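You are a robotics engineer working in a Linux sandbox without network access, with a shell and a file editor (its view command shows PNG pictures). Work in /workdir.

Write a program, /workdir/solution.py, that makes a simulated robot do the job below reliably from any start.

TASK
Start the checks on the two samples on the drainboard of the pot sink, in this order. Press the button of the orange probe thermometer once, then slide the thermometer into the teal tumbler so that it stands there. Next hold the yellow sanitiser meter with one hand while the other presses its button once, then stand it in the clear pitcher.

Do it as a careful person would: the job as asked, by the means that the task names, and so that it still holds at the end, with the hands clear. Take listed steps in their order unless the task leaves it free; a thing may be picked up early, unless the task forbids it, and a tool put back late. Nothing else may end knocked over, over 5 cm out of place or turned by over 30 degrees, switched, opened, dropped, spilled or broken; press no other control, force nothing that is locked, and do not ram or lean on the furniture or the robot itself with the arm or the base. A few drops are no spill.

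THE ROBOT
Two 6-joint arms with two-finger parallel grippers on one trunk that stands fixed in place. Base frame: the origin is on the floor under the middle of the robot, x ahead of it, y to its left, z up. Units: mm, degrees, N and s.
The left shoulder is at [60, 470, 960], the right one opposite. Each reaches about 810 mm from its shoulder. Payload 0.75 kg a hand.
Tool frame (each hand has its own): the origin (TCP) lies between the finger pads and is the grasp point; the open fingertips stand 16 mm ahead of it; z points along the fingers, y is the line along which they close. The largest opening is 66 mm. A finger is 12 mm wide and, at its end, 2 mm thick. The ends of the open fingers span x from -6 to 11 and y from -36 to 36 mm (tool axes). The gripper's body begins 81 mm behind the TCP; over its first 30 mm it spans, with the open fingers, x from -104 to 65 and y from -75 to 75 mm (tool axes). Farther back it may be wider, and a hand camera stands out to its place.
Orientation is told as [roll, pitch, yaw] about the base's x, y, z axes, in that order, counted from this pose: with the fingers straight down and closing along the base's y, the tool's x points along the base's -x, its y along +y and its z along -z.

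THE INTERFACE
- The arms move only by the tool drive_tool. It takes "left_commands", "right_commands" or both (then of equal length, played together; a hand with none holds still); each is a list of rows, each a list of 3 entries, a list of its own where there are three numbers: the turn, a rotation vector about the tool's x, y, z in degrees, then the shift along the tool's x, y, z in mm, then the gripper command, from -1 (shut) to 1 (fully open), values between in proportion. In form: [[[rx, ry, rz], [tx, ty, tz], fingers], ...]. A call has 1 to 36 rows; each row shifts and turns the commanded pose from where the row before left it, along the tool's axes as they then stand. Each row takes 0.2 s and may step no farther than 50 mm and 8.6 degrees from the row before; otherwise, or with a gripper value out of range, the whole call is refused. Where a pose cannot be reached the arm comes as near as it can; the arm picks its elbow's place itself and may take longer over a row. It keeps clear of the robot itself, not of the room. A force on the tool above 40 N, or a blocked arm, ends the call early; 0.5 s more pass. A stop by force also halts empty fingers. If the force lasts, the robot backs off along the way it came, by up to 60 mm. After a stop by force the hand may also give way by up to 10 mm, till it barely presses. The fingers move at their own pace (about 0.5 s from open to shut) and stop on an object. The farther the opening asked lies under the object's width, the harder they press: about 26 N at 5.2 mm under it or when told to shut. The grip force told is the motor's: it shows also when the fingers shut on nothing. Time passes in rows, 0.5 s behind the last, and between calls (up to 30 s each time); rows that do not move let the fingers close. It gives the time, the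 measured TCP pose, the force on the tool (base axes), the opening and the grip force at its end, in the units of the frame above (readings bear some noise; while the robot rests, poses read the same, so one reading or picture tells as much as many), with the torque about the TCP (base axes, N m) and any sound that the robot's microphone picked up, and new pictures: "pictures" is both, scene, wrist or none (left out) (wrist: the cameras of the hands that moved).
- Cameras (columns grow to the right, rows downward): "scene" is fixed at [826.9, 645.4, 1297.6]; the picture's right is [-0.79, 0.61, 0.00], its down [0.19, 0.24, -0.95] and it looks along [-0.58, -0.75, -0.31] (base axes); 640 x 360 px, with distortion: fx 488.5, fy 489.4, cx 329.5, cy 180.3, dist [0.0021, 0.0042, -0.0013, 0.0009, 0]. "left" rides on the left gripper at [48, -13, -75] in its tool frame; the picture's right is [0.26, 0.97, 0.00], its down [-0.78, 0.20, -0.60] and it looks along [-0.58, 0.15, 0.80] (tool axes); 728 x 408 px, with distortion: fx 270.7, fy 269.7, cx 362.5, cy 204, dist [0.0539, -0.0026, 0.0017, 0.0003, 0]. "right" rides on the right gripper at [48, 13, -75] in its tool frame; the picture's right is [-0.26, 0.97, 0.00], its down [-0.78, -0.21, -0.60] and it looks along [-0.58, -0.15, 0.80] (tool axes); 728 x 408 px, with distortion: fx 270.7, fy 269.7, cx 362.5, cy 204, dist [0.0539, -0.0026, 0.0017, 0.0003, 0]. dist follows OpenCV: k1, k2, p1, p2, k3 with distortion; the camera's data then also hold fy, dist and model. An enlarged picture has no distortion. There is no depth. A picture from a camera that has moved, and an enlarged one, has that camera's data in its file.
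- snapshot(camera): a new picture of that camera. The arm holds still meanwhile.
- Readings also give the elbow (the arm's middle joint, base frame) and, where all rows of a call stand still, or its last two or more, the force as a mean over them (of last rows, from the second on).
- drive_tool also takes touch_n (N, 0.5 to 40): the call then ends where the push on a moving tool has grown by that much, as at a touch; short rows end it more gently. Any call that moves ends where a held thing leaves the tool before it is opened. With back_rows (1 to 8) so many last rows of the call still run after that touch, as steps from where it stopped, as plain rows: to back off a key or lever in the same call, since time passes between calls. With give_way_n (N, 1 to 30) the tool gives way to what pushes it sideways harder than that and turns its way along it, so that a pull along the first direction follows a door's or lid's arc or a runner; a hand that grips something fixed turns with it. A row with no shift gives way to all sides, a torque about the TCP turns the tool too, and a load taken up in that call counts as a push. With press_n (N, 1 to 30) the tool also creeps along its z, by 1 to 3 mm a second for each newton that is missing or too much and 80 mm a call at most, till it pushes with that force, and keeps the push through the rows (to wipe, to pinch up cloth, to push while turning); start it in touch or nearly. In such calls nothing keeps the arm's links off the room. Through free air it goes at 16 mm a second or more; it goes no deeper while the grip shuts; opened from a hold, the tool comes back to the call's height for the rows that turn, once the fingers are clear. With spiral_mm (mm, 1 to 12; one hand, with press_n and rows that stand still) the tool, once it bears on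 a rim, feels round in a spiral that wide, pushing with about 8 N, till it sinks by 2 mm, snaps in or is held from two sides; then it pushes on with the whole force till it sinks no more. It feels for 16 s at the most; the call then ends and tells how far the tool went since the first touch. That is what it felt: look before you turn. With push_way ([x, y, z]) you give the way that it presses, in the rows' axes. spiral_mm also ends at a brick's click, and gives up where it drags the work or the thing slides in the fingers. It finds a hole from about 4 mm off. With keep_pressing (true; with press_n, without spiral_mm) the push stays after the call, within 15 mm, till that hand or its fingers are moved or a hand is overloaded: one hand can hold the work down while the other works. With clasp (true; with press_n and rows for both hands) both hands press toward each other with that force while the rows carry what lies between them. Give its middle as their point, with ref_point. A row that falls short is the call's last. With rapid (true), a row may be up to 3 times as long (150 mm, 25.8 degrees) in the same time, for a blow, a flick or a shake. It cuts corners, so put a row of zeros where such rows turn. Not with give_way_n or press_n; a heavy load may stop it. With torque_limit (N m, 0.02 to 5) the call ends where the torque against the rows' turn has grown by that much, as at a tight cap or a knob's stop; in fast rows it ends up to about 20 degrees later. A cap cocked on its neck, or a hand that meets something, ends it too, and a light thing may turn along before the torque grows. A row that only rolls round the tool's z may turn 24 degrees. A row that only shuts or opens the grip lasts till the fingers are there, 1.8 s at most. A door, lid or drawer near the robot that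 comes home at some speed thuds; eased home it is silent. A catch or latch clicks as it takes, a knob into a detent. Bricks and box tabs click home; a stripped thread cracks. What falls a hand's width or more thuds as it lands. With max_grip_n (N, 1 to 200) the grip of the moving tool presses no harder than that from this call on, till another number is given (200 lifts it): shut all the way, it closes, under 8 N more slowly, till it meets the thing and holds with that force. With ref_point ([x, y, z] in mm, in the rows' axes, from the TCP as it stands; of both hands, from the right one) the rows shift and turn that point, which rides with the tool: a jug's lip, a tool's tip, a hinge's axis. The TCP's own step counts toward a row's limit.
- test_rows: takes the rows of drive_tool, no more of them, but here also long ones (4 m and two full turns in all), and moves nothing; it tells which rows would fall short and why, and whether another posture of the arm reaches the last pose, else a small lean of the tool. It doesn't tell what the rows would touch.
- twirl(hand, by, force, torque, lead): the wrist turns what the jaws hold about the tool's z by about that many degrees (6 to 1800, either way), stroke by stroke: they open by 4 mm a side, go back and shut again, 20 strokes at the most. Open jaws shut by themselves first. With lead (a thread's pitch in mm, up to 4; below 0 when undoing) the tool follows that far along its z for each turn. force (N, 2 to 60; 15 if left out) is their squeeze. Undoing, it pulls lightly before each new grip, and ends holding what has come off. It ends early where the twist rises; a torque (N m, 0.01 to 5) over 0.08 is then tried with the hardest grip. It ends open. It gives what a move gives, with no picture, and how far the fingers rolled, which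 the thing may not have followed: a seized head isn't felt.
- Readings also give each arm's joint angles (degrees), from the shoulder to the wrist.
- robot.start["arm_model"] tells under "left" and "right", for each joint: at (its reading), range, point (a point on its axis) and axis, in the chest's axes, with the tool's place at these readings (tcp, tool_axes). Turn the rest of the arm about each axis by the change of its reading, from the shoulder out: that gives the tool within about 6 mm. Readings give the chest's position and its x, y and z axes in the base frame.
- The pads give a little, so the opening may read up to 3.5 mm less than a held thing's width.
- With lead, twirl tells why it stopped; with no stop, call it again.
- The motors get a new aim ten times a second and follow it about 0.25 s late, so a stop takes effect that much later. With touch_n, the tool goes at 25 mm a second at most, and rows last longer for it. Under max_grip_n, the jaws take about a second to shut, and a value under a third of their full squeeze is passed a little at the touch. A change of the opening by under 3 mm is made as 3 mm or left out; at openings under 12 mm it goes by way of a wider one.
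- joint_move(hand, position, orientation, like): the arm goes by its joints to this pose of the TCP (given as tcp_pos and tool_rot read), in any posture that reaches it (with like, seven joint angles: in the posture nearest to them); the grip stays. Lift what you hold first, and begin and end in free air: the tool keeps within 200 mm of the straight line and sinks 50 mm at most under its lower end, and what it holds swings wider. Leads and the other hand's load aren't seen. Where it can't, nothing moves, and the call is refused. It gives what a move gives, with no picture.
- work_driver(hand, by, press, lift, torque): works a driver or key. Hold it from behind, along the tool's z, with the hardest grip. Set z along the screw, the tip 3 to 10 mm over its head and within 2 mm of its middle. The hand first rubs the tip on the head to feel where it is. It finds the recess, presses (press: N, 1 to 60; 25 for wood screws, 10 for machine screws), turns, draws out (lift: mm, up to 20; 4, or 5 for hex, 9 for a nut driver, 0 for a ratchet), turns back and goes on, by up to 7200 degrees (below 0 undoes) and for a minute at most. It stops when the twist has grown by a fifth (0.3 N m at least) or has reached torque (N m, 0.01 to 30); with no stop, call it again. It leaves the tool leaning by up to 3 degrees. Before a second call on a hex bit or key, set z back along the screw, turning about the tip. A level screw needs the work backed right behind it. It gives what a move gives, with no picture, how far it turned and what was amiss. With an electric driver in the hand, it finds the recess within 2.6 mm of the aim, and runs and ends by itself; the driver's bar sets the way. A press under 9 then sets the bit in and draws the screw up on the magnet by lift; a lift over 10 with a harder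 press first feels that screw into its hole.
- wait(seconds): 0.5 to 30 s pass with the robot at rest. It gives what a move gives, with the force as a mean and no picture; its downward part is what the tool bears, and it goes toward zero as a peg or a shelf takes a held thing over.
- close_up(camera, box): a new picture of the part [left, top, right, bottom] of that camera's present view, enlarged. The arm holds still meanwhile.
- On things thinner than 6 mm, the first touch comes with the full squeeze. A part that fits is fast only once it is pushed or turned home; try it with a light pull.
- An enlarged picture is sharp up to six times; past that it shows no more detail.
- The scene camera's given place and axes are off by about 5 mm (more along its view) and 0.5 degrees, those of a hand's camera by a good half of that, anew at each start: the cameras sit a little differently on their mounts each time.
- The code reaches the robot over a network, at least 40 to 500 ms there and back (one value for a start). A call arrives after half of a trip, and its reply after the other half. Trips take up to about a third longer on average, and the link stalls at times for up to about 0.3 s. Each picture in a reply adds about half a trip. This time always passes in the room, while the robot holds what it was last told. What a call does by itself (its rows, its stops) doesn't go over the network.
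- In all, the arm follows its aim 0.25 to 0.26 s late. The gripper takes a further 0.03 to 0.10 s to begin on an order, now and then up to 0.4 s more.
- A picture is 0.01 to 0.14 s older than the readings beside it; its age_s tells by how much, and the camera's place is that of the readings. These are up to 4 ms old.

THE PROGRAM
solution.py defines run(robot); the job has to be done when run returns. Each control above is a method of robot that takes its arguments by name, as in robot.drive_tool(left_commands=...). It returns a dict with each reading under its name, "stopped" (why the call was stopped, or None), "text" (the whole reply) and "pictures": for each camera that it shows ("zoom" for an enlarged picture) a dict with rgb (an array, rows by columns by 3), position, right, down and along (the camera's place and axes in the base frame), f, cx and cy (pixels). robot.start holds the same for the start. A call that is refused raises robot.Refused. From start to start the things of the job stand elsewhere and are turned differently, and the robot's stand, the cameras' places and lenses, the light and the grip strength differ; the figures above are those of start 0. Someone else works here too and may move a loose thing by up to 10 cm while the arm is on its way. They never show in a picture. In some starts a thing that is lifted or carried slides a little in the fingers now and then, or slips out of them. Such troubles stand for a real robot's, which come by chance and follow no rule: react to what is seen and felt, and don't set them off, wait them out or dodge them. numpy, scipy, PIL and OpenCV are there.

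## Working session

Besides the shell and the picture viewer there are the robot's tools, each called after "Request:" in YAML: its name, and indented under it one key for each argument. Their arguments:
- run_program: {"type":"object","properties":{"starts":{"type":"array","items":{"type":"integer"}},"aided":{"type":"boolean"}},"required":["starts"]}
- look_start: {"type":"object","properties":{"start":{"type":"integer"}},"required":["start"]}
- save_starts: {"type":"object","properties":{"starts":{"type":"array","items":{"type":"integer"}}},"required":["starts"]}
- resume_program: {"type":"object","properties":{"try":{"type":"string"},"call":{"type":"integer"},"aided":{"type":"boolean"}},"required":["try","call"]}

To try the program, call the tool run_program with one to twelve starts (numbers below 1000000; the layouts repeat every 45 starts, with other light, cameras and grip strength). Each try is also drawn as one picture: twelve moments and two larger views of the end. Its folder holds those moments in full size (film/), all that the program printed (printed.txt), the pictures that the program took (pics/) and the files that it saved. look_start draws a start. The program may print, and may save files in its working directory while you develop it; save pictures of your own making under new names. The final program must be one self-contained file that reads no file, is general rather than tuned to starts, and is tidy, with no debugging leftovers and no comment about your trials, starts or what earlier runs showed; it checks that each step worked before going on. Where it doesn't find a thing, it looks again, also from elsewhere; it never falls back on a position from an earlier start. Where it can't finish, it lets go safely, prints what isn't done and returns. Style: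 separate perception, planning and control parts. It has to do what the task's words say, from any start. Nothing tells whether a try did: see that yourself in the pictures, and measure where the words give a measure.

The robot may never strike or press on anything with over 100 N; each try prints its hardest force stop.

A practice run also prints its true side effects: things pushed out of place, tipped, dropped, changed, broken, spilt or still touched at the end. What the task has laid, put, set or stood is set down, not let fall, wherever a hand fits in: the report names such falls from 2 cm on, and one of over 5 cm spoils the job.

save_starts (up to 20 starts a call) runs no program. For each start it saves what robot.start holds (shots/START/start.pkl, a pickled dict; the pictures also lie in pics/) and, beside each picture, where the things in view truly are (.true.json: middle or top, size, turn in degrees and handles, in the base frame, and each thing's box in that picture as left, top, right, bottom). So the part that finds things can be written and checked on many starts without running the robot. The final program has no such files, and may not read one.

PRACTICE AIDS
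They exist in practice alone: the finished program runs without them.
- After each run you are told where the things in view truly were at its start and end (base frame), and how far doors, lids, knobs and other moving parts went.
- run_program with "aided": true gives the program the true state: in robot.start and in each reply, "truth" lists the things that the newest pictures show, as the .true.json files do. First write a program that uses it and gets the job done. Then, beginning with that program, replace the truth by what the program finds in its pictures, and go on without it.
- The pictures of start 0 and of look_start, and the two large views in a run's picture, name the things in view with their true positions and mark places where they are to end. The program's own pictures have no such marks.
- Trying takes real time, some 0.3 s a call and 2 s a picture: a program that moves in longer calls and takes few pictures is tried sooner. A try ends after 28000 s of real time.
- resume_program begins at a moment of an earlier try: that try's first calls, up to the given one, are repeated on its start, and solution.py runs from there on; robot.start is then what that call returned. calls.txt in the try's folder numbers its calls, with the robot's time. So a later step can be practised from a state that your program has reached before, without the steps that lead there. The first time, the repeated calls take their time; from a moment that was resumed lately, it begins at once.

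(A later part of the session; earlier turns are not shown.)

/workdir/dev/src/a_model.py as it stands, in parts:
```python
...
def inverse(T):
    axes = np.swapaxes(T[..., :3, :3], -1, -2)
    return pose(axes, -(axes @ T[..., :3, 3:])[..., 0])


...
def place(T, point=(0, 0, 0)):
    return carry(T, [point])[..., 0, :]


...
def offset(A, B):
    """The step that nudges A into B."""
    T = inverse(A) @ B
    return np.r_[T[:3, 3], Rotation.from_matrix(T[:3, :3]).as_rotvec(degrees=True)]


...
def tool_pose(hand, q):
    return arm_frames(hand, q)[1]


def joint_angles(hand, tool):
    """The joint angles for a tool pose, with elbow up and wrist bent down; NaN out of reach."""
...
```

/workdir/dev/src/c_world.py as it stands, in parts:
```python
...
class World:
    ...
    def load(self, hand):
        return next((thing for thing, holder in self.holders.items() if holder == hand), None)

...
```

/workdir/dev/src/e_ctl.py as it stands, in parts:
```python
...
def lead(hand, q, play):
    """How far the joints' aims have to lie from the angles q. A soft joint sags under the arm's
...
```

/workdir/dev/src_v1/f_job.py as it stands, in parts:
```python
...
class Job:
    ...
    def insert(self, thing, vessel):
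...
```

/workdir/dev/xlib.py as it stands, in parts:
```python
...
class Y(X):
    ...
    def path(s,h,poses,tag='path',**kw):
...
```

Request:
run_program:
  starts: [225,226,227,228,229,230,231,232,233,234,235,236]
  aided: true

```text
start 225: the program ran to its end; ended at 338 s after 151 calls; force stops 0; side effects: none; picture: runs/046_start225/film.png
truly, at the start (base frame, mm): probe thermometer on key middle [553.0, -213.0, 922.0], slid to -0.0 (shut 0.0, open 4.0); probe thermometer middle [586.0, -127.0, 904.0], turned 159.0 degrees; sanitiser meter middle [381.0, -34.0, 904.0], turned 35.0 degrees; sanitiser meter on key middle [326.0, 46.0, 922.0], slid to -0.0 (shut 0.0, open 4.0); pitcher sink top [380.0, -240.0, 897.0], turned 0.0 degrees; pitcher middle [412.0, -240.0, 977.0], turned 0.0 degrees; tumbler middle [333.0, 206.0, 956.0], turned 26.0 degrees
truly, at the end (base frame, mm): probe thermometer middle [329.0, 194.0, 1009.0], turned -18.0 degrees; sanitiser meter middle [382.0, -227.0, 1004.0], turned -17.0 degrees; sanitiser meter on key middle [393.0, -197.0, 1097.0], slid to -0.0 (shut 0.0, open 4.0); pitcher middle [412.0, -240.0, 977.0], turned 0.0 degrees; tumbler middle [333.0, 206.0, 956.0], turned 26.0 degrees
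truly, parts that move: probe thermometer on key slides from 0 (shut) to 4 (open) mm: -0 at the start, -0 to 2.7 on the way, -0 at the end; sanitiser meter on key slides from 0 (shut) to 4 (open) mm: -0 at the start, -0 to 3.6 on the way, -0 at the end

start 226: the program ran to its end; ended at 363 s after 159 calls; force stops 0; side effects: none; picture: runs/046_start226/film.png
truly, at the start (base frame, mm): probe thermometer on key middle [514.0, 250.0, 922.0], slid to -0.0 (shut 0.0, open 4.0); probe thermometer middle [554.0, 166.0, 904.0], turned 26.0 degrees; teal cup top [392.0, 332.0, 897.0], turned -180.0 degrees; sanitiser meter middle [423.0, 99.0, 904.0], turned 178.0 degrees; sanitiser meter on key middle [420.0, 3.0, 922.0], slid to -0.0 (shut 0.0, open 4.0); tumbler middle [392.0, 332.0, 956.0], turned -180.0 degrees; pitcher middle [450.0, -115.0, 977.0], turned 9.0 degrees
truly, at the end (base frame, mm): probe thermometer on key middle [391.0, 308.0, 1102.0], slid to -0.0 (shut 0.0, open 4.0); probe thermometer middle [391.0, 319.0, 1009.0], turned 178.0 degrees; teal cup top [392.0, 332.0, 897.0], turned -179.0 degrees; sanitiser meter middle [429.0, -114.0, 1004.0], turned -72.0 degrees; sanitiser meter on key middle [460.0, -104.0, 1097.0], slid to -0.0 (shut 0.0, open 4.0); tumbler middle [392.0, 332.0, 956.0], turned -179.0 degrees; pitcher middle [450.0, -115.0, 977.0], turned 9.0 degrees
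truly, parts that move: probe thermometer on key slides from 0 (shut) to 4 (open) mm: -0 at the start, -0 to 4 on the way, -0 at the end; sanitiser meter on key slides from 0 (shut) to 4 (open) mm: -0 at the start, -0 to 2.9 on the way, -0 at the end
Trouble: the thermometer is not where it was
Trouble: the left arm stopped: stopped in row 7 (left hand): the held thing left the tool; the commanded pose is now the measured one

start 227: the program ran to its end; ended at 294 s after 131 calls; force stops 0; side effects: none; picture: runs/046_start227/film.png
truly, at the start (base frame, mm): probe thermometer on key middle [644.0, -197.0, 922.0], slid to -0.0 (shut 0.0, open 4.0); probe thermometer middle [551.0, -202.0, 904.0], turned -87.0 degrees; teal cup top [441.0, 94.0, 897.0], turned 101.0 degrees; sanitiser meter middle [427.0, -33.0, 904.0], turned -67.0 degrees; sanitiser meter on key middle [516.0, 4.0, 922.0], slid to -0.0 (shut 0.0, open 4.0); tumbler middle [441.0, 94.0, 956.0], turned 101.0 degrees; pitcher middle [412.0, -322.0, 977.0], turned 0.0 degrees
truly, at the end (base frame, mm): probe thermometer on key middle [465.0, 97.0, 1102.0], slid to -0.0 (shut 0.0, open 4.0); probe thermometer middle [454.0, 95.0, 1009.0], turned -81.0 degrees; teal cup top [442.0, 94.0, 897.0], turned 101.0 degrees; sanitiser meter middle [383.0, -310.0, 1004.0], turned -17.0 degrees; sanitiser meter on key middle [392.0, -279.0, 1097.0], slid to -0.0 (shut 0.0, open 4.0); pitcher middle [412.0, -322.0, 977.0], turned 0.0 degrees; tumbler middle [442.0, 94.0, 956.0], turned 101.0 degrees
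truly, parts that move: probe thermometer on key slides from 0 (shut) to 4 (open) mm: -0 at the start, -0 to 3.2 on the way, -0 at the end; sanitiser meter on key slides from 0 (shut) to 4 (open) mm: -0 at the start, -0 to 2.7 on the way, -0 at the end

start 228: the program ran to its end; ended at 340 s after 160 calls; force stops 0; side effects: none; picture: runs/046_start228/film.png
truly, at the start (base frame, mm): probe thermometer on key middle [660.0, 226.0, 922.0], slid to -0.0 (shut 0.0, open 4.0); probe thermometer middle [624.0, 141.0, 904.0], turned -23.0 degrees; teal cup top [478.0, 251.0, 897.0], turned -83.0 degrees; sanitiser meter middle [392.0, 63.0, 904.0], turned -132.0 degrees; sanitiser meter on key middle [464.0, -1.0, 922.0], slid to -0.0 (shut 0.0, open 4.0); tumbler middle [478.0, 251.0, 956.0], turned -83.0 degrees; pitcher middle [636.0, -120.0, 977.0], turned 34.0 degrees
truly, at the end (base frame, mm): probe thermometer on key middle [495.0, 267.0, 1102.0], slid to -0.0 (shut 0.0, open 4.0); probe thermometer middle [488.0, 259.0, 1009.0], turned -42.0 degrees; teal cup top [478.0, 250.0, 897.0], turned -82.0 degrees; sanitiser meter middle [616.0, -128.0, 1004.0], turned 132.0 degrees; sanitiser meter on key middle [664.0, -86.0, 1079.0], slid to -0.0 (shut 0.0, open 4.0); tumbler middle [478.0, 250.0, 956.0], turned -82.0 degrees
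truly, parts that move: probe thermometer on key slides from 0 (shut) to 4 (open) mm: -0 at the start, -0 to 2.8 on the way, -0 at the end; sanitiser meter on key slides from 0 (shut) to 4 (open) mm: -0 at the start, -0 to 3.6 on the way, -0 at the end

start 229: the program ran to its end; ended at 409 s after 179 calls; force stops 0; side effects: none; picture: runs/046_start229/film.png
truly, at the start (base frame, mm): probe thermometer on key middle [548.0, 145.0, 922.0], slid to -0.0 (shut 0.0, open 4.0); probe thermometer middle [557.0, 53.0, 904.0], turned 5.0 degrees; teal cup top [471.0, 249.0, 897.0], turned -35.0 degrees; sanitiser meter middle [361.0, 42.0, 904.0], turned 143.0 degrees; sanitiser meter on key middle [303.0, -35.0, 922.0], slid to -0.0 (shut 0.0, open 4.0); pitcher middle [412.0, -143.0, 977.0], turned 0.0 degrees; tumbler middle [471.0, 249.0, 956.0], turned -35.0 degrees
truly, at the end (base frame, mm): probe thermometer on key middle [511.0, 254.0, 1099.0], slid to -0.0 (shut 0.0, open 4.0); probe thermometer middle [480.0, 254.0, 1010.0], turned 37.0 degrees; teal cup top [471.0, 249.0, 897.0], turned -35.0 degrees; sanitiser meter middle [383.0, -131.0, 1004.0], turned -10.0 degrees; sanitiser meter on key middle [390.0, -99.0, 1097.0], slid to -0.0 (shut 0.0, open 4.0); tumbler middle [471.0, 249.0, 956.0], turned -35.0 degrees; pitcher middle [412.0, -143.0, 977.0], turned 0.0 degrees
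truly, parts that move: probe thermometer on key slides from 0 (shut) to 4 (open) mm: -0 at the start, -0 to 2.7 on the way, -0 at the end; sanitiser meter on key slides from 0 (shut) to 4 (open) mm: -0 at the start, -0 to 3 on the way, -0 at the end
Trouble: the left arm stopped: stopped in row 5 (left hand): the held thing left the tool; the commanded pose is now the measured one
Trouble: the left arm stopped: stopped in row 13 (left hand): the held thing left the tool; the commanded pose is now the measured one
Trouble: the meter is not where it was

start 230: the program ran to its end; ended at 378 s after 188 calls; force stops 0; side effects: none; picture: runs/046_start230/film.png
truly, at the start (base frame, mm): probe thermometer on key middle [666.0, 177.0, 922.0], slid to -0.0 (shut 0.0, open 4.0); probe thermometer middle [585.0, 132.0, 904.0], turned -61.0 degrees; teal cup top [514.0, 294.0, 897.0], turned -5.0 degrees; sanitiser meter middle [401.0, 195.0, 904.0], turned 164.0 degrees; sanitiser meter on key middle [374.0, 102.0, 922.0], slid to -0.0 (shut 0.0, open 4.0); tumbler middle [514.0, 294.0, 956.0], turned -5.0 degrees; pitcher middle [587.0, -172.0, 977.0], turned -20.0 degrees
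truly, at the end (base frame, mm): probe thermometer on key middle [529.0, 314.0, 1102.0], slid to -0.0 (shut 0.0, open 4.0); probe thermometer middle [521.0, 305.0, 1009.0], turned -43.0 degrees; teal cup top [514.0, 294.0, 897.0], turned -5.0 degrees; sanitiser meter middle [567.0, -156.0, 1004.0], turned -76.0 degrees; sanitiser meter on key middle [599.0, -150.0, 1097.0], slid to -0.0 (shut 0.0, open 4.0); tumbler middle [514.0, 294.0, 956.0], turned -5.0 degrees; pitcher middle [587.0, -172.0, 977.0], turned -20.0 degrees
truly, parts that move: probe thermometer on key slides from 0 (shut) to 4 (open) mm: -0 at the start, -0 to 4 on the way, -0 at the end; sanitiser meter on key slides from 0 (shut) to 4 (open) mm: -0 at the start, -0 to 2.7 on the way, -0 at the end
Trouble: the thermometer is not where it was
Trouble: the left arm stopped: stopped in row 8 (left hand): the held thing left the tool; the commanded pose is now the measured one
Trouble: the left arm stopped: stopped in row 6 (left hand): the held thing left the tool; the commanded pose is now the measured one

start 231: the program ran to its end; ended at 264 s after 138 calls; force stops 0; side effects: none; picture: runs/046_start231/film.png
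truly, at the start (base frame, mm): probe thermometer on key middle [484.0, 227.0, 922.0], slid to -0.0 (shut 0.0, open 4.0); probe thermometer middle [525.0, 144.0, 904.0], turned 26.0 degrees; teal cup top [379.0, 321.0, 897.0], turned -90.0 degrees; sanitiser meter middle [360.0, 119.0, 904.0], turned 149.0 degrees; sanitiser meter on key middle [310.0, 37.0, 922.0], slid to -0.0 (shut 0.0, open 4.0); tumbler middle [379.0, 321.0, 956.0], turned -90.0 degrees; pitcher middle [371.0, -80.0, 977.0], turned 0.0 degrees; round tub middle [759.0, 230.0, 947.0], turned -90.0 degrees
truly, at the end (base frame, mm): probe thermometer on key middle [379.0, 297.0, 1102.0], slid to -0.0 (shut 0.0, open 4.0); probe thermometer middle [379.0, 308.0, 1009.0], turned 179.0 degrees; teal cup top [379.0, 321.0, 897.0], turned -90.0 degrees; sanitiser meter middle [343.0, -92.0, 1004.0], turned -165.0 degrees; sanitiser meter on key middle [350.0, -123.0, 1097.0], slid to -0.0 (shut 0.0, open 4.0); tumbler middle [379.0, 321.0, 956.0], turned -90.0 degrees; pitcher middle [371.0, -80.0, 977.0], turned 0.0 degrees
truly, parts that move: probe thermometer on key slides from 0 (shut) to 4 (open) mm: -0 at the start, -0 to 2.8 on the way, -0 at the end; sanitiser meter on key slides from 0 (shut) to 4 (open) mm: -0 at the start, -0 to 3 on the way, -0 at the end
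Trouble: the left arm falls short

start 232: the program ran to its end; ended at 362 s after 173 calls; force stops 0; side effects: none; picture: runs/046_start232/film.png
truly, at the start (base frame, mm): probe thermometer on key middle [556.0, 125.0, 922.0], slid to -0.0 (shut 0.0, open 4.0); probe thermometer middle [565.0, 32.0, 904.0], turned 6.0 degrees; teal cup top [367.0, 190.0, 897.0], turned 123.0 degrees; sanitiser meter middle [456.0, -23.0, 904.0], turned -17.0 degrees; sanitiser meter on key middle [484.0, 70.0, 922.0], slid to -0.0 (shut 0.0, open 4.0); tumbler middle [367.0, 190.0, 956.0], turned 123.0 degrees; pitcher middle [412.0, -221.0, 977.0], turned 0.0 degrees
truly, at the end (base frame, mm): probe thermometer middle [355.0, 187.0, 1009.0], turned -69.0 degrees; teal cup top [367.0, 190.0, 897.0], turned 124.0 degrees; sanitiser meter middle [384.0, -209.0, 1004.0], turned -13.0 degrees; sanitiser meter on key middle [391.0, -178.0, 1097.0], slid to -0.0 (shut 0.0, open 4.0); pitcher sink top [380.0, -221.0, 897.0], turned 0.0 degrees; pitcher middle [412.0, -221.0, 977.0], turned 0.0 degrees; tumbler middle [367.0, 190.0, 956.0], turned 124.0 degrees
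truly, parts that move: probe thermometer on key slides from 0 (shut) to 4 (open) mm: -0 at the start, -0 to 4 on the way, -0 at the end; sanitiser meter on key slides from 0 (shut) to 4 (open) mm: -0 at the start, -0 to 2.9 on the way, -0 at the end
Trouble: the left hand does not see the meter
Trouble: the left hand does not see the meter

start 233: the program ran to its end; ended at 367 s after 172 calls; force stops 0; side effects: none; picture: runs/046_start233/film.png
truly, at the start (base frame, mm): probe thermometer on key middle [498.0, 38.0, 922.0], slid to -0.0 (shut 0.0, open 4.0); probe thermometer middle [529.0, 125.0, 904.0], turned 160.0 degrees; teal cup top [412.0, 333.0, 897.0], turned 175.0 degrees; sanitiser meter middle [412.0, 85.0, 904.0], turned -167.0 degrees; sanitiser meter on key middle [434.0, -9.0, 922.0], slid to -0.0 (shut 0.0, open 4.0); pitcher middle [412.0, -115.0, 977.0], turned 0.0 degrees; tumbler middle [412.0, 333.0, 956.0], turned 175.0 degrees
truly, at the end (base frame, mm): probe thermometer on key middle [414.0, 309.0, 1102.0], slid to -0.0 (shut 0.0, open 4.0); probe thermometer middle [414.0, 320.0, 1009.0], turned -179.0 degrees; teal cup top [412.0, 333.0, 897.0], turned 175.0 degrees; sanitiser meter middle [381.0, -104.0, 1004.0], turned 0.0 degrees; sanitiser meter on key middle [380.0, -72.0, 1097.0], slid to -0.0 (shut 0.0, open 4.0); tumbler middle [412.0, 333.0, 956.0], turned 175.0 degrees; pitcher middle [412.0, -115.0, 977.0], turned 0.0 degrees
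truly, parts that move: probe thermometer on key slides from 0 (shut) to 4 (open) mm: -0 at the start, -0 to 3.1 on the way, -0 at the end; sanitiser meter on key slides from 0 (shut) to 4 (open) mm: -0 at the start, -0 to 4 on the way, -0 at the end
Trouble: the meter is not where it was

start 234: the program ran to its end; ended at 315 s after 136 calls; force stops 0; side effects: none; picture: runs/046_start234/film.png
truly, at the start (base frame, mm): probe thermometer middle [509.0, -80.0, 904.0], turned -115.0 degrees; teal cup top [446.0, 103.0, 897.0], turned 37.0 degrees; sanitiser meter middle [338.0, -59.0, 904.0], turned 180.0 degrees; sanitiser meter on key middle [338.0, -155.0, 922.0], slid to -0.0 (shut 0.0, open 4.0); pitcher sink top [347.0, -304.0, 897.0], turned -21.0 degrees; pitcher middle [377.0, -315.0, 977.0], turned -21.0 degrees; tumbler middle [446.0, 103.0, 956.0], turned 37.0 degrees
truly, at the end (base frame, mm): probe thermometer on key middle [469.0, 110.0, 1103.0], slid to -0.0 (shut 0.0, open 4.0); probe thermometer middle [458.0, 108.0, 1009.0], turned -61.0 degrees; teal cup top [446.0, 103.0, 897.0], turned 37.0 degrees; sanitiser meter middle [348.0, -291.0, 1004.0], turned -1.0 degrees; sanitiser meter on key middle [350.0, -259.0, 1097.0], slid to -0.0 (shut 0.0, open 4.0); pitcher middle [377.0, -315.0, 977.0], turned -21.0 degrees; tumbler middle [446.0, 103.0, 956.0], turned 37.0 degrees
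truly, parts that move: sanitiser meter on key slides from 0 (shut) to 4 (open) mm: -0 at the start, -0 to 2.7 on the way, -0 at the end; probe thermometer on key slides from 0 (shut) to 4 (open) mm: -0 at the start, -0 to 3.2 on the way, -0 at the end

start 235: the program ran to its end; ended at 265 s after 143 calls; force stops 0; side effects: none; picture: runs/046_start235/film.png
truly, at the start (base frame, mm): probe thermometer on key middle [572.0, 123.0, 922.0], slid to -0.0 (shut 0.0, open 4.0); probe thermometer middle [555.0, 32.0, 904.0], turned -11.0 degrees; teal cup top [471.0, 233.0, 897.0], turned 118.0 degrees; sanitiser meter middle [433.0, 42.0, 904.0], turned 180.0 degrees; sanitiser meter on key middle [433.0, -55.0, 922.0], slid to -0.0 (shut 0.0, open 4.0); tumbler middle [471.0, 233.0, 956.0], turned 118.0 degrees; pitcher middle [538.0, -228.0, 977.0], turned -8.0 degrees
truly, at the end (base frame, mm): probe thermometer middle [458.0, 231.0, 1009.0], turned -69.0 degrees; teal cup top [471.0, 233.0, 897.0], turned 118.0 degrees; sanitiser meter middle [518.0, -222.0, 1004.0], turned -89.0 degrees; sanitiser meter on key middle [550.0, -222.0, 1097.0], slid to -0.0 (shut 0.0, open 4.0); tumbler middle [471.0, 233.0, 956.0], turned 118.0 degrees; pitcher middle [538.0, -228.0, 977.0], turned -8.0 degrees
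truly, parts that move: probe thermometer on key slides from 0 (shut) to 4 (open) mm: -0 at the start, -0 to 2.7 on the way, -0 at the end; sanitiser meter on key slides from 0 (shut) to 4 (open) mm: -0 at the start, -0 to 2.8 on the way, -0 at the end

start 236: the program ran to its end; ended at 264 s after 128 calls; force stops 0; side effects: none; picture: runs/046_start236/film.png
truly, at the start (base frame, mm): probe thermometer on key middle [510.0, 103.0, 922.0], slid to -0.0 (shut 0.0, open 4.0); probe thermometer middle [559.0, 24.0, 904.0], turned 32.0 degrees; teal cup top [366.0, 226.0, 897.0], turned 86.0 degrees; sanitiser meter middle [412.0, 3.0, 904.0], turned 12.0 degrees; sanitiser meter on key middle [391.0, 97.0, 922.0], slid to -0.0 (shut 0.0, open 4.0); tumbler middle [366.0, 226.0, 956.0], turned 86.0 degrees; pitcher middle [412.0, -225.0, 977.0], turned 0.0 degrees
truly, at the end (base frame, mm): probe thermometer on key middle [364.0, 202.0, 1102.0], slid to -0.0 (shut 0.0, open 4.0); probe thermometer middle [365.0, 214.0, 1009.0], turned 175.0 degrees; teal cup top [366.0, 226.0, 897.0], turned 86.0 degrees; sanitiser meter middle [375.0, -214.0, 1004.0], turned 10.0 degrees; sanitiser meter on key middle [370.0, -181.0, 1097.0], slid to -0.0 (shut 0.0, open 4.0); pitcher middle [412.0, -225.0, 977.0], turned 0.0 degrees; tumbler middle [366.0, 226.0, 956.0], turned 86.0 degrees
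truly, parts that move: probe thermometer on key slides from 0 (shut) to 4 (open) mm: -0 at the start, -0 to 3.4 on the way, -0 at the end; sanitiser meter on key slides from 0 (shut) to 4 (open) mm: -0 at the start, -0 to 3.9 on the way, -0 at the end
```

```bash
cd /workdir/dev; cat log.sh; grep -n "Trouble\|falls" ../runs/046_start231/dev.txt | head; grep -n "Trouble" ../runs/046_start229/dev.txt | head
```

```text
#!/bin/bash
# log.sh RUN FROMCALL TOCALL
awk -v a=$2 -v b=$3 '{n=substr($1,2)+0} n>=a && n<=b' /workdir/runs/$1/dev.txt | grep -v "see scene\|\] park\|\] travel\|\] locate" | cut -c1-${4:-170}
265:[134 261] TROUBLE the left arm falls short
```

View /workdir/runs/046_start229/film.png

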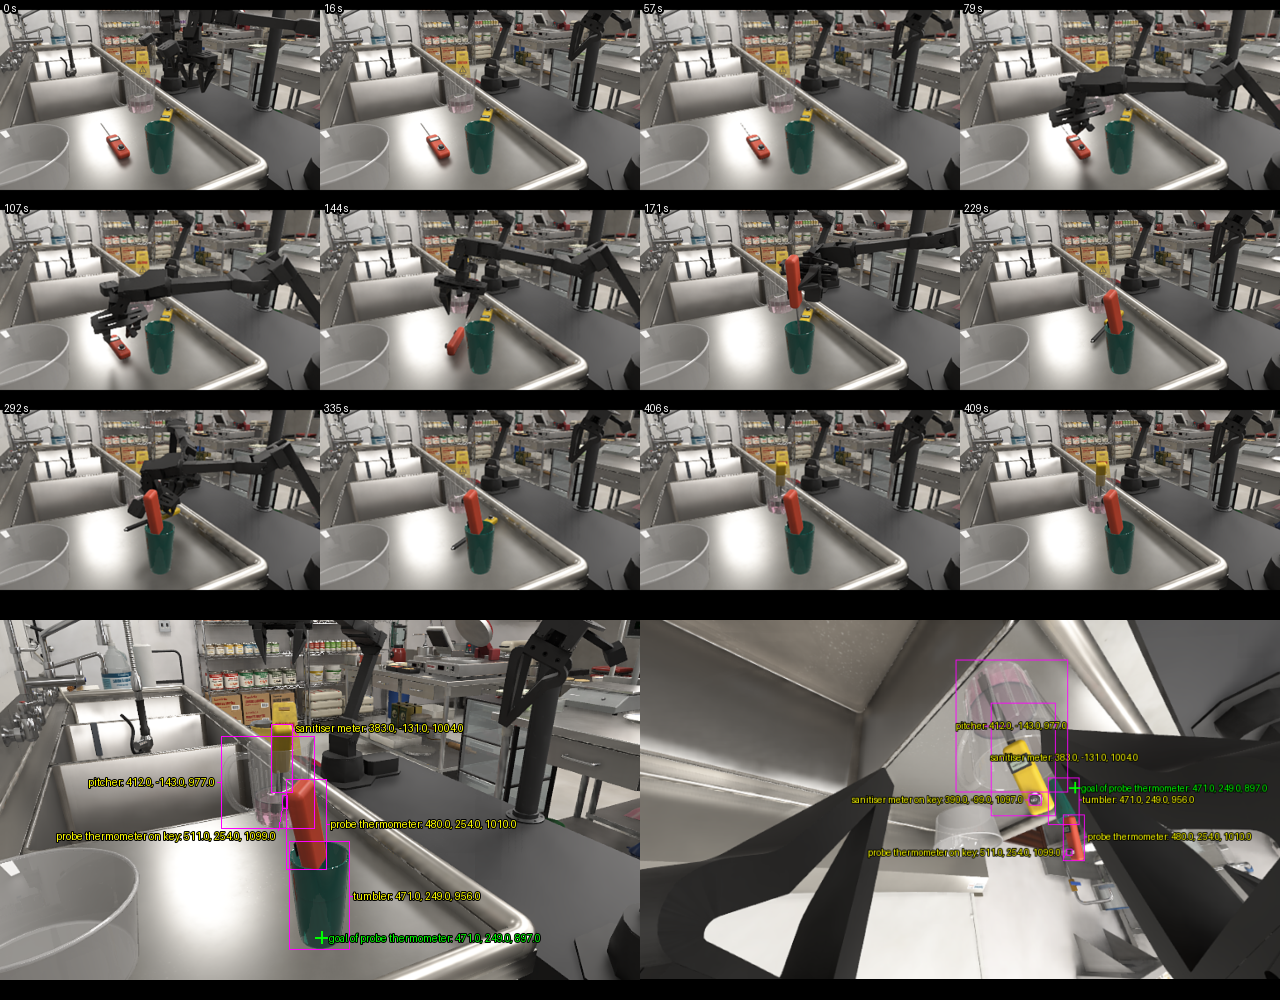

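```bash
cd /workdir/dev; tail -22 ../runs/046_start231/dev.txt | cut -c1-220; tail -12 ../runs/046_start231/calls.txt | cut -c1-260; cat debug.py | head -90
```

```text
[129 244] let_loose left
[130 246]   drive l 2 [ 336.9 -118.1 1087.2] q [ 61  26  66  26  33 146] F 2 w 54.2   ['left hand out of reach, approached as far as the arm can']
[131 248]   drive l 9 [ 326.3  -55.1 1109. ] q [ 58  13  84  35  30 136] F 18 w 54.2   
[132 248]   see left meter True  (q0.94 d[-13   4 -11   4   9   1] ok) err [ 2.2 -1.6  2.8] [ 1.3 -2.8  2.6]
[132 248] next_step
[132 248] park left
[132 248] travel left
[133 256]   drive l 36 [ 355.4  225.7 1168.5] q [ 29 -16  95  23  68  19] F 13 w 54.2   
[134 261]   drive l 20 [ 294.5  360.  1180.5] q [ 13 -29  98  16  90 -38] F 12 w 54.2   
[134 261] TROUBLE the left arm falls short
[134 261] next_step
[134 261] park left
[135 262]   drive l 2 [ 293.8  360.7 1180. ] q [ 13 -30  98  16  90 -38] F 12 w 66.1   
[135 262] park right
[135 262] locate
[136 262]   see scene tumbler True  (q0.92 d[-3  6  5  0  0  0] ok) err [-0.3  1. ]
[136 262]   see scene thermometer True  (q0.91 d[0 0 0 0 0 0] ok) err [-2.6  4.2  1.2] [-2.4  3.6  0.5]
[136 262]   see scene meter False  err [ 2.2 -1.6  2.8] [ 1.3 -2.8  2.6]
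[136 262]   see scene pitcher True  (q0.83 d[-1 18  6 -1 -4  0] ok) err [-0.2  0.3] yaw 0.0 handle 5.0 n2 v5 False
[137 262]   see scene thermometer True  (q0.96 d[ 0 -1  2  0  0  0] ok) err [-2.6  4.3  1.3] [-2.5  3.8  0.6]
[138 262]   see scene meter True  (q0.61 d[-1 -2 -7  1  0 -1] ok) err [ 1.1 -2.2  1.1] [ 0.5 -3.4  0.9]
[138 262] cpu 34
127 241.9 s drive_tool
128 242.9 s drive_tool
129 244.0 s drive_tool
130 245.9 s drive_tool
131 248.3 s drive_tool
132 248.4 s snapshot
133 256.5 s drive_tool
134 261.2 s drive_tool
135 262.4 s drive_tool
136 262.5 s snapshot
137 263.3 s close_up
138 263.6 s close_up


# ---- development logging (never part of the final program) ----
import pickle as _pk, time as _tm, traceback as _tb, os as _os
np.set_printoptions(precision=1, suppress=True, linewidth=200)
_LOG = open("dev.txt", "w"); _REC = []; _TRUE = {}; _ST = {"clock": 0, "n": 0}
def _p(*a): print(f"[{_ST['n']} {_ST['clock']:.0f}]", *a, file=_LOG, flush=True)
def _truth(ts):
    T = {t['name']: t for t in ts}
    for th, n, k in ((THERMOMETER, 'probe thermometer', 57.5), (METER, 'sanitiser meter', 61.5)):
        if n in T and n + ' on key' in T:
            c, key = np.array(T[n]['centre'], float), np.array(T[n + ' on key']['centre'], float)
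            _TRUE[th] = ('key', key, c, _ST['n'])
    if 'tumbler' in T: _TRUE[TUMBLER] = ('v', np.array(T['tumbler']['centre'][:2]), 0, _ST['n'])
    if 'pitcher' in T:
        y = T['pitcher']['yaw']; _TRUE[PITCHER] = ('v', place(shift(*T['pitcher']['centre']) @ turn(Z, y), (-32, 0, 0))[:2], y, _ST['n'])
class _Robot:
    def __init__(s, r): s.r = r; s.start = r.start; s.Refused = r.Refused; _truth(r.start.get('truth', []))
    def __getattr__(s, name):
        def call(**kw):
            o = getattr(s.r, name)(**kw); _ST['n'] += 1; _ST['clock'] = o.get('clock', _ST['clock'])
            if o.get('pictures'): _truth(o.get('truth') or []); _ST['pic'] = o['pictures']; _ST['truth'] = o.get('truth')
            if name == 'drive_tool':
                h = 'left' if 'left_commands' in kw else 'right'; q = np.delete(o[h + '_joint angles'], 2)
                _p('  drive', h[0], len(kw[h + '_commands']), np.array(o[h + '_tcp_pos']), 'q', q.round().astype(int), 'F', round(float(length(np.array(o[h + '_force'])))), 'w', o[h + '_gripper_width'], o.get('heard') or '', o['stopped'] or '', [k for k in o if 'reach' in k] or '')
            return o
        return call
def _wrap(cls, name, show=None):
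    f = getattr(cls, name)
    def g(self, *a, **k):
        args = [getattr(x, 'name', x) for x in a if isinstance(x, (str, Instrument, Vessel))]
        if not show: _p(name, *args)
        try: r = f(self, *a, **k)
        except Trouble as e:
            if not getattr(e, 'shown', 0): _p('TROUBLE', e); e.shown = 1
            raise
        if show: show(self, r, *a, **k)
        return r
    setattr(cls, name, g)
for _n in ('survey', 'locate', 'travel', 'park', 'pick_up', 'press', 'stand', 'drag', 'lay_down', 'next_step', 'regrasp', 'hold_out', 'let_loose'):
    if hasattr(Job, _n): _wrap(Job, _n)
def _desc(G):
    r = grasp_roll(G); G = turn(X, -r) @ G; z = G[:3, 2]; tip = place(G, FINGERTIP)
    return f"tip{tip} b{np.degrees(np.arctan2(-z[0], -z[2])):.0f} s{np.degrees(np.arcsin(G[2, 1])):.0f} w{np.degrees(np.arcsin(G[0, 1])):.0f} {'A' if G[0, 0] > 0 else 'B'}{int(r) or ''}"
_wrap(Planner, 'choose', lambda s, r, *a: _p('  choose', r[1], f'{r[0]:.1f}', _desc(r[2][2]) if r[1] else ''))
_wrap(Arms, 'settle', lambda s, r, h, T, within=2, point=FINGERTIP, slack=0: _p('  settled', f'{s.miss(h, T, point):.1f}', offset(T, s.world.tool(h))))
_wrap(Arms, 'glide', lambda *a, **k: 0)
_obs = World.observe
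def _observe(s, cam, th, si, check_only=False):
    d = offset(s.pose(th), si.pose); r = _obs(s, cam, th, si, check_only); _ST['obs'] += f" (q{si.quality:.2f} d{d.round().astype(int)} {'ok' if r else 'NO'})"; return r
World.observe = _observe
def _plain(w):
    d = dict(w.__dict__)
    for k in ('anchors', 'holders'): d[k] = {t.name: v for t, v in d[k].items()}
    for k, v in d.items():
        if isinstance(v, set): d[k] = [t.name for t in v]
    return _pk.dumps(d)
_fnd = Eyes._find
def _find(s, cam, view, th, *a, **k):
    w = s.world; _ST['obs'] = ''; before = _plain(w)
    r = _fnd(s, cam, view, th, *a, **k); e = ''
    _REC.append(dict(n=_ST['n'], cam=cam, thing=th.name, world=before, after=_plain(w), pic=next(iter(_ST['pic'].values())), truth=_ST['truth'], found=r))
    if th in _TRUE and th in w.anchors and _TRUE[th][3] == _ST['n']:
        t = _TRUE[th]; T = w.pose(th)
        e = f"err {place(T, (35, 0, 18)) - t[1]} {place(T, (-57.5 if th is THERMOMETER else -61.5, 0, 0)) - t[2]}" if t[0] == 'key' else f"err {place(T)[:2] - t[1]}"
        if th is PITCHER: e += f" yaw {t[2]}"
    if th is PITCHER and th in w.anchors: e += f" handle {w.handle_yaws(0)[0]} n{len(w.handle_yaws(0.25))} v{len(w.handle_views)} {w.handle_in_doubt()}"
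    if w.holders.get(th): e += ' held ' + _desc(w.grasp(th))
    _p('  see', cam, th.name, r, _ST['obs'], e); return r
Eyes._find = _find
_DRV = []; _drv = Arms._drive
def _drive(s, hand, aims, *a, **k):
    w = s.world; e = dict(hand=hand, aim0=s.aims[hand].copy(), q0=w.readings[hand].copy(), aims=np.array(aims), load=bool(w.load(hand)), ok=False); _DRV.append(e)
    try: r = _drv(s, hand, aims, *a, **k); e['ok'] = True; return r
    finally: e['q1'] = w.readings[hand].copy(); e['n'] = _ST['n']
Arms._drive = _drive
_run = run
def run(robot):
    t0 = _tm.process_time()
    try: _run(_Robot(robot))
    except Exception: _p(_tb.format_exc()); raise
    finally: _pk.dump(_REC, open('rec.pkl', 'wb')); _pk.dump(_DRV, open('drv.pkl', 'wb')); _p('cpu', round(_tm.process_time() - t0))
```

View /workdir/runs/046_start231/film.png

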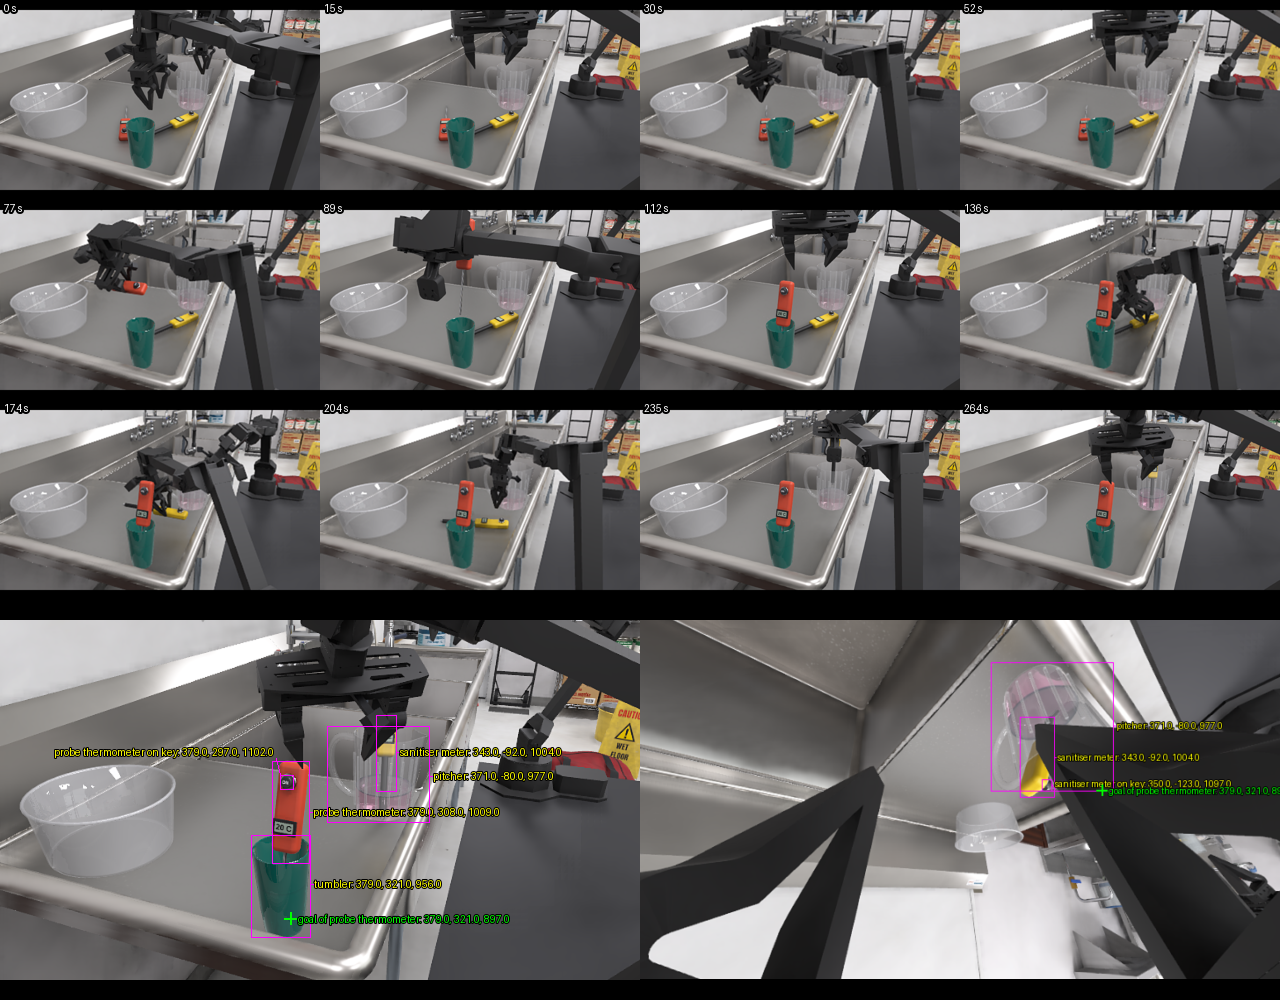

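```bash
cd /workdir/dev; ./log.sh 046_start231 116 131 200; grep -l "out of reach" ../runs/04[3-6]_*/dev.txt | wc -l; ls -d ../runs/04[3-6]_* | wc -l; grep -h "out of reach" ../runs/0[34][0-9]_*/dev.txt | cut -c1-110 | head -40
```

```text
[116 227]   see left meter True  (q0.89 d[ 0  0 -1  0 -2  0] ok) err [ 1.1 -0.8  0.6] [ 2.9 -0.2  1. ] held tip[ 8.6 -0.2 -5.9] b12 s1 w0 A
[118 227]   see left pitcher True  (q0.99 d[ 8 -1  9 -1 -2  0] ok) err [-0.   1.2] yaw 0.0 handle 5.0 n2 v4 False
[119 230]   drive l 4 [ 330.6  -74.7 1276.5] q [ 58  14  61  35  32 144] F 4 w 37.1   
[120 231]   drive l 2 [ 329.   -73.1 1283.3] q [ 58  14  60  34  33 144] F 9 w 37.1   
[120 231]   settled 1.0 [ 0.4 -0.  -0.2 -0.1 -0.2  0.1]
[121 235]   drive l 14 [ 333.7  -95.8 1182.8] q [ 59  18  67  31  31 145] F 3 w 37.1   
[122 235]   see left meter True  (q0.90 d[0 0 0 0 0 0] ok) err [ 0.4 -1.1  1.3] [ 0.3 -1.6  1.1] held tip[ 8.7 -0.2 -5.8] b12 s1 w0 A
[124 235]   see left pitcher True  (q0.91 d[ 0 -4  5  0  1  0] ok) err [-0.2  0.8] yaw 0.0 handle 5.0 n2 v5 False
[125 240]   drive l 16 [ 336.5 -117.7 1089.7] q [ 61  26  67  26  32 146] F 17 w 37.1   
[126 241]   drive l 2 [ 338.4 -118.2 1089.4] q [ 60  26  66  27  32 146] F 16 w 37.1   
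[127 242]   drive l 2 [ 337.1 -120.  1088.6] q [ 61  26  67  26  32 146] F 9 w 37.1   
[128 243]   drive l 2 [ 337.2 -119.7 1088.6] q [ 61  26  67  27  32 146] F 24 w 37.1   
[129 244]   drive l 2 [ 337.  -118.3 1087.2] q [ 61  26  66  26  32 146] F 7 w 37.1   
[129 244]   settled 4.3 [ 3.6  0.5 -2.7  0.   0.4 -0. ]
[129 244] let_loose left
[130 246]   drive l 2 [ 336.9 -118.1 1087.2] q [ 61  26  66  26  33 146] F 2 w 54.2   ['left hand out of reach, approached as far as the arm can']
[131 248]   drive l 9 [ 326.3  -55.1 1109. ] q [ 58  13  84  35  30 136] F 18 w 54.2   
1
46
[95 167]   drive l 20 [ 307.4  224.4 1180.3] q [  34   10   56   23  125 -119] F 24 w 39.9   ['left hand out o
[130 246]   drive l 2 [ 336.9 -118.1 1087.2] q [ 61  26  66  26  33 146] F 2 w 54.2   ['left hand out of reach
```

```bash
cd /workdir/dev; python3 - <<'EOF'
import pickle, numpy as np
np.set_printoptions(precision=2, suppress=True, linewidth=200)
D=pickle.load(open('/workdir/runs/046_start231/drv.pkl','rb'))
for e in D:
    if 119<=e['n']<=135: print(e['n'], len(e['aims']), 'aim', e['aims'][-1], 'aim-read', e['aims'][-1]-e['q1'])
EOF
grep -l "out of reach" ../runs/0*/dev.txt; cat ../runs/046_start231/printed.txt
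```

```text
119 4 aim [ 57.92  13.31  61.24  34.41  31.88 144.09] aim-read [ 0.02 -0.59  0.64 -0.19 -0.42  0.09]
120 2 aim [ 57.91  10.81  60.25  34.83  31.92 144.07] aim-read [ 0.01 -2.89  0.25  0.53 -0.78 -0.23]
121 14 aim [ 59.68  17.47  66.88  30.32  30.73 145.18] aim-read [ 0.28 -0.43  0.18 -0.28 -0.27  0.48]
125 16 aim [ 60.88  25.64  66.34  26.11  32.14 146.31] aim-read [ 0.18  0.04 -0.36  0.01 -0.26  0.31]
126 2 aim [ 60.49  25.99  66.32  26.53  32.17 146.34] aim-read [ 0.09  0.09 -0.08 -0.07 -0.23  0.34]
127 2 aim [ 60.92  26.17  67.38  25.95  32.17 146.34] aim-read [ 0.22  0.17  0.78 -0.45  0.47  0.34]
128 2 aim [ 60.53  26.28  67.43  25.84  32.59 146.35] aim-read [-0.17  0.38  0.83 -0.76  0.89  0.65]
129 2 aim [ 60.46  26.45  67.48  25.61  33.02 146.53] aim-read [-0.14  0.55  0.98 -0.59  0.52  0.33]
130 2 aim [ 60.46  26.45  67.48  25.61  33.02 146.53] aim-read [-0.14  0.55  0.98 -0.59  0.32  0.33]
131 9 aim [ 57.93  11.88  78.96  28.5   34.91 143.04] aim-read [ 0.33 -0.72 -4.54 -6.6   5.41  7.14]
134 56 aim [ 17.52 -26.29  88.82  11.48  96.61 -33.19] aim-read [ 4.52  3.11 -9.18 -4.32  6.31  4.51]
135 2 aim [ 12.84 -30.31  98.44  15.62  90.48 -37.88] aim-read [-0.06 -0.81  0.24 -0.18  0.18 -0.08]
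../runs/019_start13/dev.txt
../runs/032_start101/dev.txt
../runs/046_start231/dev.txt
Trouble: the left arm falls short
```

```bash
cd /workdir/dev; cat src/[a-f]_*.py > /tmp/sol.py; python3 - <<'EOF'
import pickle, numpy as np, sys
sys.path.insert(0,'/tmp'); from sol import *
np.set_printoptions(precision=1, suppress=True, linewidth=200)
for run,lo,hi in (('046_start231',125,135),('032_start101',90,100)):
  D=pickle.load(open(f'/workdir/runs/{run}/drv.pkl','rb'))
  for e in D:
    if lo<=e['n']<=hi:
        A=tool_pose(e['hand'],e['aims'][-1]);B=tool_pose(e['hand'],e['q1'])
        print(e['n'], len(e['aims']), 'tool off', offset(A,B), 'base', place(B)-place(A))
EOF
ls ../runs/046_start231/; grep -n "out of reach" -B2 -A3 ../runs/032_start101/dev.txt ../runs/019_start13/dev.txt | cut -c1-200
```

```text
125 16 tool off [-3.6 -1.1  0.2 -0.  -0.5  0.2] base [ 0.9  1.9 -3.1]
126 2 tool off [-0.6 -0.3 -0.7 -0.1 -0.2  0.2] base [ 0.2  0.9 -0.1]
127 2 tool off [ 9.  -3.3 -3.8  0.4  1.4  0.1] base [ 3.2 -0.9  9.7]
128 2 tool off [13.4  0.6 -4.9  0.2  2.1  0.4] base [-0.5 -3.3 13.9]
129 2 tool off [14.7  0.7 -6.7  0.2  2.1  0.3] base [-0.7 -2.6 15.9]
130 2 tool off [14.1  1.1 -6.7  0.1  1.9  0.3] base [-1.2 -2.4 15.4]
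131 9 tool off [-19.4  -1.5  15.7  -0.    1.4  -0.1] base [  3.3  -2.8 -24.7]
134 56 tool off [14.3  3.1 26.6  1.5 -2.7 -0.8] base [  2.1   4.8 -29.9]
135 2 tool off [-2.4  1.8  3.1  0.4  0.2 -0.2] base [ 3.6 -1.7 -1.7]
90 7 tool off [ 1.2 -0.1  2.2  0.1 -0.  -0.1] base [ 0.3  0.1 -2.5]
91 10 tool off [ 9.6  0.2 10.8  0.9 -1.3 -0.9] base [  5.3   0.2 -13.5]
93 5 tool off [ 8.  -0.2  9.7  1.5 -1.  -0.6] base [  3.7   0.5 -12. ]
94 2 tool off [ 8.  -0.7  9.9  1.4 -1.1 -0.7] base [  3.5   1.  -12.2]
95 20 tool off [15.2  0.  15.7 -0.   0.1 -0.5] base [  7.8   1.4 -20.4]
97 32 tool off [11.2 10.3 29.2  1.5  1.  -0.6] base [ 10.7  -3.5 -30.9]
calls.txt
dev.txt
drv.pkl
film
film.png
pics
printed.txt
rec.pkl
solution.py
../runs/032_start101/dev.txt-197-[93 161]   settled 1.8 [-1.7  0.1 -0.3  0.4 -0.1  0. ]
../runs/032_start101/dev.txt-198-[94 163]   drive l 2 [ 354.   226.5 1043.2] q [  30   14   79   18  103 -133] F 14 w 39.9   
../runs/032_start101/dev.txt:199:[95 167]   drive l 20 [ 307.4  224.4 1180.3] q [  34   10   56   23  125 -119] F 24 w 39.9   ['left hand out of reach, approached as far as the arm can']
../runs/032_start101/dev.txt-200-[96 167]   see left thermometer True  (q0.92 d[ 1  0  1  0  1 -1] ok) err [ 8.4  0.1 -0.7] [ 9.8 -2.4 -0.1] held tip[-42.    0.2   1.9] b51 s15 w0 B-180
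../runs/032_start101/dev.txt-201-[96 167] park right
../runs/032_start101/dev.txt-202-[96 167] travel left
--
../runs/019_start13/dev.txt-234-[117 227]   drive l 2 [ 430.5  212.5 1078.2] q [ 9 17 99 85 90 62] F 17 w 37.4   
../runs/019_start13/dev.txt-235-[117 227]   settled 3.1 [-2.9 -0.2  0.3 -0.1 -0.1  0.3]
../runs/019_start13/dev.txt:236:[118 229]   drive l 2 [ 430.6  212.5 1078.7] q [ 9 17 99 85 90 62] F 1 w 54.4   ['left hand out of reach, approached as far as the arm can']
../runs/019_start13/dev.txt:237:[118 229] TROUBLE the left arm stopped: left hand out of reach, approached as far as the arm can
../runs/019_start13/dev.txt-238-[118 229] next_step
../runs/019_start13/dev.txt-239-[119 230]   drive l 2 [ 430.6  212.5 1078.7] q [ 9 17 99 85 90 62] F 1 w 54.4   
../runs/019_start13/dev.txt-240-[119 230] park left
```

```bash
cd /workdir/dev; python3 - <<'EOF'
import pickle, numpy as np, sys
sys.path.insert(0,'/tmp'); from sol import *
np.set_printoptions(precision=1, suppress=True, linewidth=200)
for run,n0,hi in (('046_start231',130,134),('032_start101',95,97)):
  D=pickle.load(open(f'/workdir/runs/{run}/drv.pkl','rb'))
  e0=[e for e in D if e['n']==n0][0]; h=e0['hand']
  C=tool_pose(h,e0['q1'])@inverse(tool_pose(h,e0['aims'][-1]))
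  for e in D:
    if n0<e['n']<=hi and e['hand']==h:
        cmd=joint_angles(h,C@tool_pose(h,e['aims'][-1]))
        print(e['n'], 'as aimed', e['aims'][-1]-e['q1'], 'if reset', cmd-e['q1'])
EOF
grep -rn "out of reach" /workdir/dev/*.py /workdir/dev/src* | cut -c1-200 | head; grep -rh "out of reach" /workdir/runs/*/printed.txt | sort | uniq -c | cut -c1-400 | head
```

```text
131 as aimed [ 0.3 -0.7 -4.5 -6.6  5.4  7.1] if reset [ 0.4 -1.5 -4.9 -5.6  4.8  6.4]
134 as aimed [ 4.5  3.1 -9.2 -4.3  6.3  4.5] if reset [ 2.5  2.  -7.8 -2.1  5.3  3. ]
97 as aimed [ 0.3 -0.8 -5.2  0.4  3.6  2. ] if reset [-0.4 -1.7  0.3 -0.  -0.4 -0.1]
/workdir/dev/src/a_model.py:139:    """The joint angles for a tool pose, with elbow up and wrist bent down; NaN out of reach."""
/workdir/dev/src_v1/e_ctl.py:33:            stop = reply["stopped"] or next((key for key in reply if "out of reach" in key), None)
/workdir/dev/src_v1/a_model.py:125:    """The joint angles for a tool pose, with elbow up and wrist bent down; NaN out of reach."""
/workdir/dev/src_v2/e_ctl.py:47:            stop = reply["stopped"] or next((key for key in reply if "out of reach" in key), None)
/workdir/dev/src_v2/a_model.py:138:    """The joint angles for a tool pose, with elbow up and wrist bent down; NaN out of reach."""
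/workdir/dev/src_v3/a_model.py:139:    """The joint angles for a tool pose, with elbow up and wrist bent down; NaN out of reach."""
/workdir/dev/src_v4/a_model.py:139:    """The joint angles for a tool pose, with elbow up and wrist bent down; NaN out of reach."""
/workdir/dev/src_v5/a_model.py:139:    """The joint angles for a tool pose, with elbow up and wrist bent down; NaN out of reach."""
      1 Trouble: the left arm stopped: left hand out of reach, approached as far as the arm can
      1 left hand out of reach, approached as far as the arm can: row 1 (row 1: the arm can't take that pose from this posture; short by 0.0 mm and 3.0 degrees)
      1 left hand out of reach, approached as far as the arm can: row 23 (row 23: the arm can't take that pose from this posture; short by 16.0 mm and 3.0 degrees)
      1 left hand out of reach, approached as far as the arm can: row 29 (row 29: joint 5 at its end (1 is at the shoulder); short by 16.0 mm and 3.0 degrees)
      1 left hand out of reach, approached as far as the arm can: row 5 (row 5: the arm is stretched; short by 7.0 mm and 0.0 degrees)
      1 right hand out of reach, approached as far as the arm can: row 1 (row 1: joint 5 at its end (1 is at the shoulder); short by 11.0 mm and 5.0 degrees)
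```

```bash
cd /workdir/dev; python3 - <<'EOF'
import pickle, numpy as np, sys, glob
sys.path.insert(0,'/tmp'); from sol import *
np.set_printoptions(precision=1, suppress=True, linewidth=200)
tot=0
for f in sorted(glob.glob('/workdir/runs/03[5-9]_*/drv.pkl')+glob.glob('/workdir/runs/04*/drv.pkl')):
  D=pickle.load(open(f,'rb'))
  for i,e in enumerate(D):
    if not e['ok']: continue
    tot+=1
    d=e['aims'][-1]-e['q1']
    lo,hi=lead(e['hand'],e['q1'],-np.ones(6)),lead(e['hand'],e['q1'],np.ones(6))
    ex=np.maximum(d-hi,lo-d).clip(0)
    if ex.max()>2.0: print(f.split('/')[3], e['n'], e['hand'], len(e['aims']), ex, e['q1'].round())
print(tot)
EOF
```

```text
036_start149 118 right 48 [2.2 0.  0.  1.4 0.2 1.4] [ 12. -26.  90.  19. 100. -38.]
036_start149 119 right 2 [2.1 0.  0.  1.2 0.2 1.1] [ 12. -26.  90.  18. 100. -38.]
036_start149 122 right 2 [2.3 0.  0.  1.5 0.3 1.2] [ 12. -26.  90.  19. 100. -38.]
036_start149 146 right 57 [2.3 0.  0.  1.6 0.  1.5] [ 13. -26.  90.  18.  99. -38.]
036_start150 171 left 9 [0.  0.  2.3 0.  0.7 1.1] [ 34.  49.  48.  54.  95. -83.]
037_start150 150 right 33 [2.5 0.  0.7 1.9 0.5 2.1] [ 13. -26.  90.  18.  95. -38.]
037_start150 167 right 30 [2.2 0.  0.5 1.8 0.5 1.7] [ 13. -26.  90.  19.  95. -37.]
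038_start164 108 left 33 [2.7 0.  0.1 1.9 0.  1.6] [ 12. -27.  90.  21. 100. -33.]
044_start202 58 left 2 [0.4 0.4 0.2 2.4 1.  0. ] [  5.   4. 120.  92.  85.  51.]
044_start202 59 left 2 [0.4 0.6 0.3 2.6 1.2 0.8] [  5.   4. 120.  92.  85.  52.]
046_start231 131 left 9 [0.2 0.  4.1 6.4 5.2 7. ] [ 58.  13.  84.  35.  30. 136.]
046_start231 134 left 56 [4.4 2.6 8.7 4.1 6.1 4.3] [ 13. -29.  98.  16.  90. -38.]
8188
```

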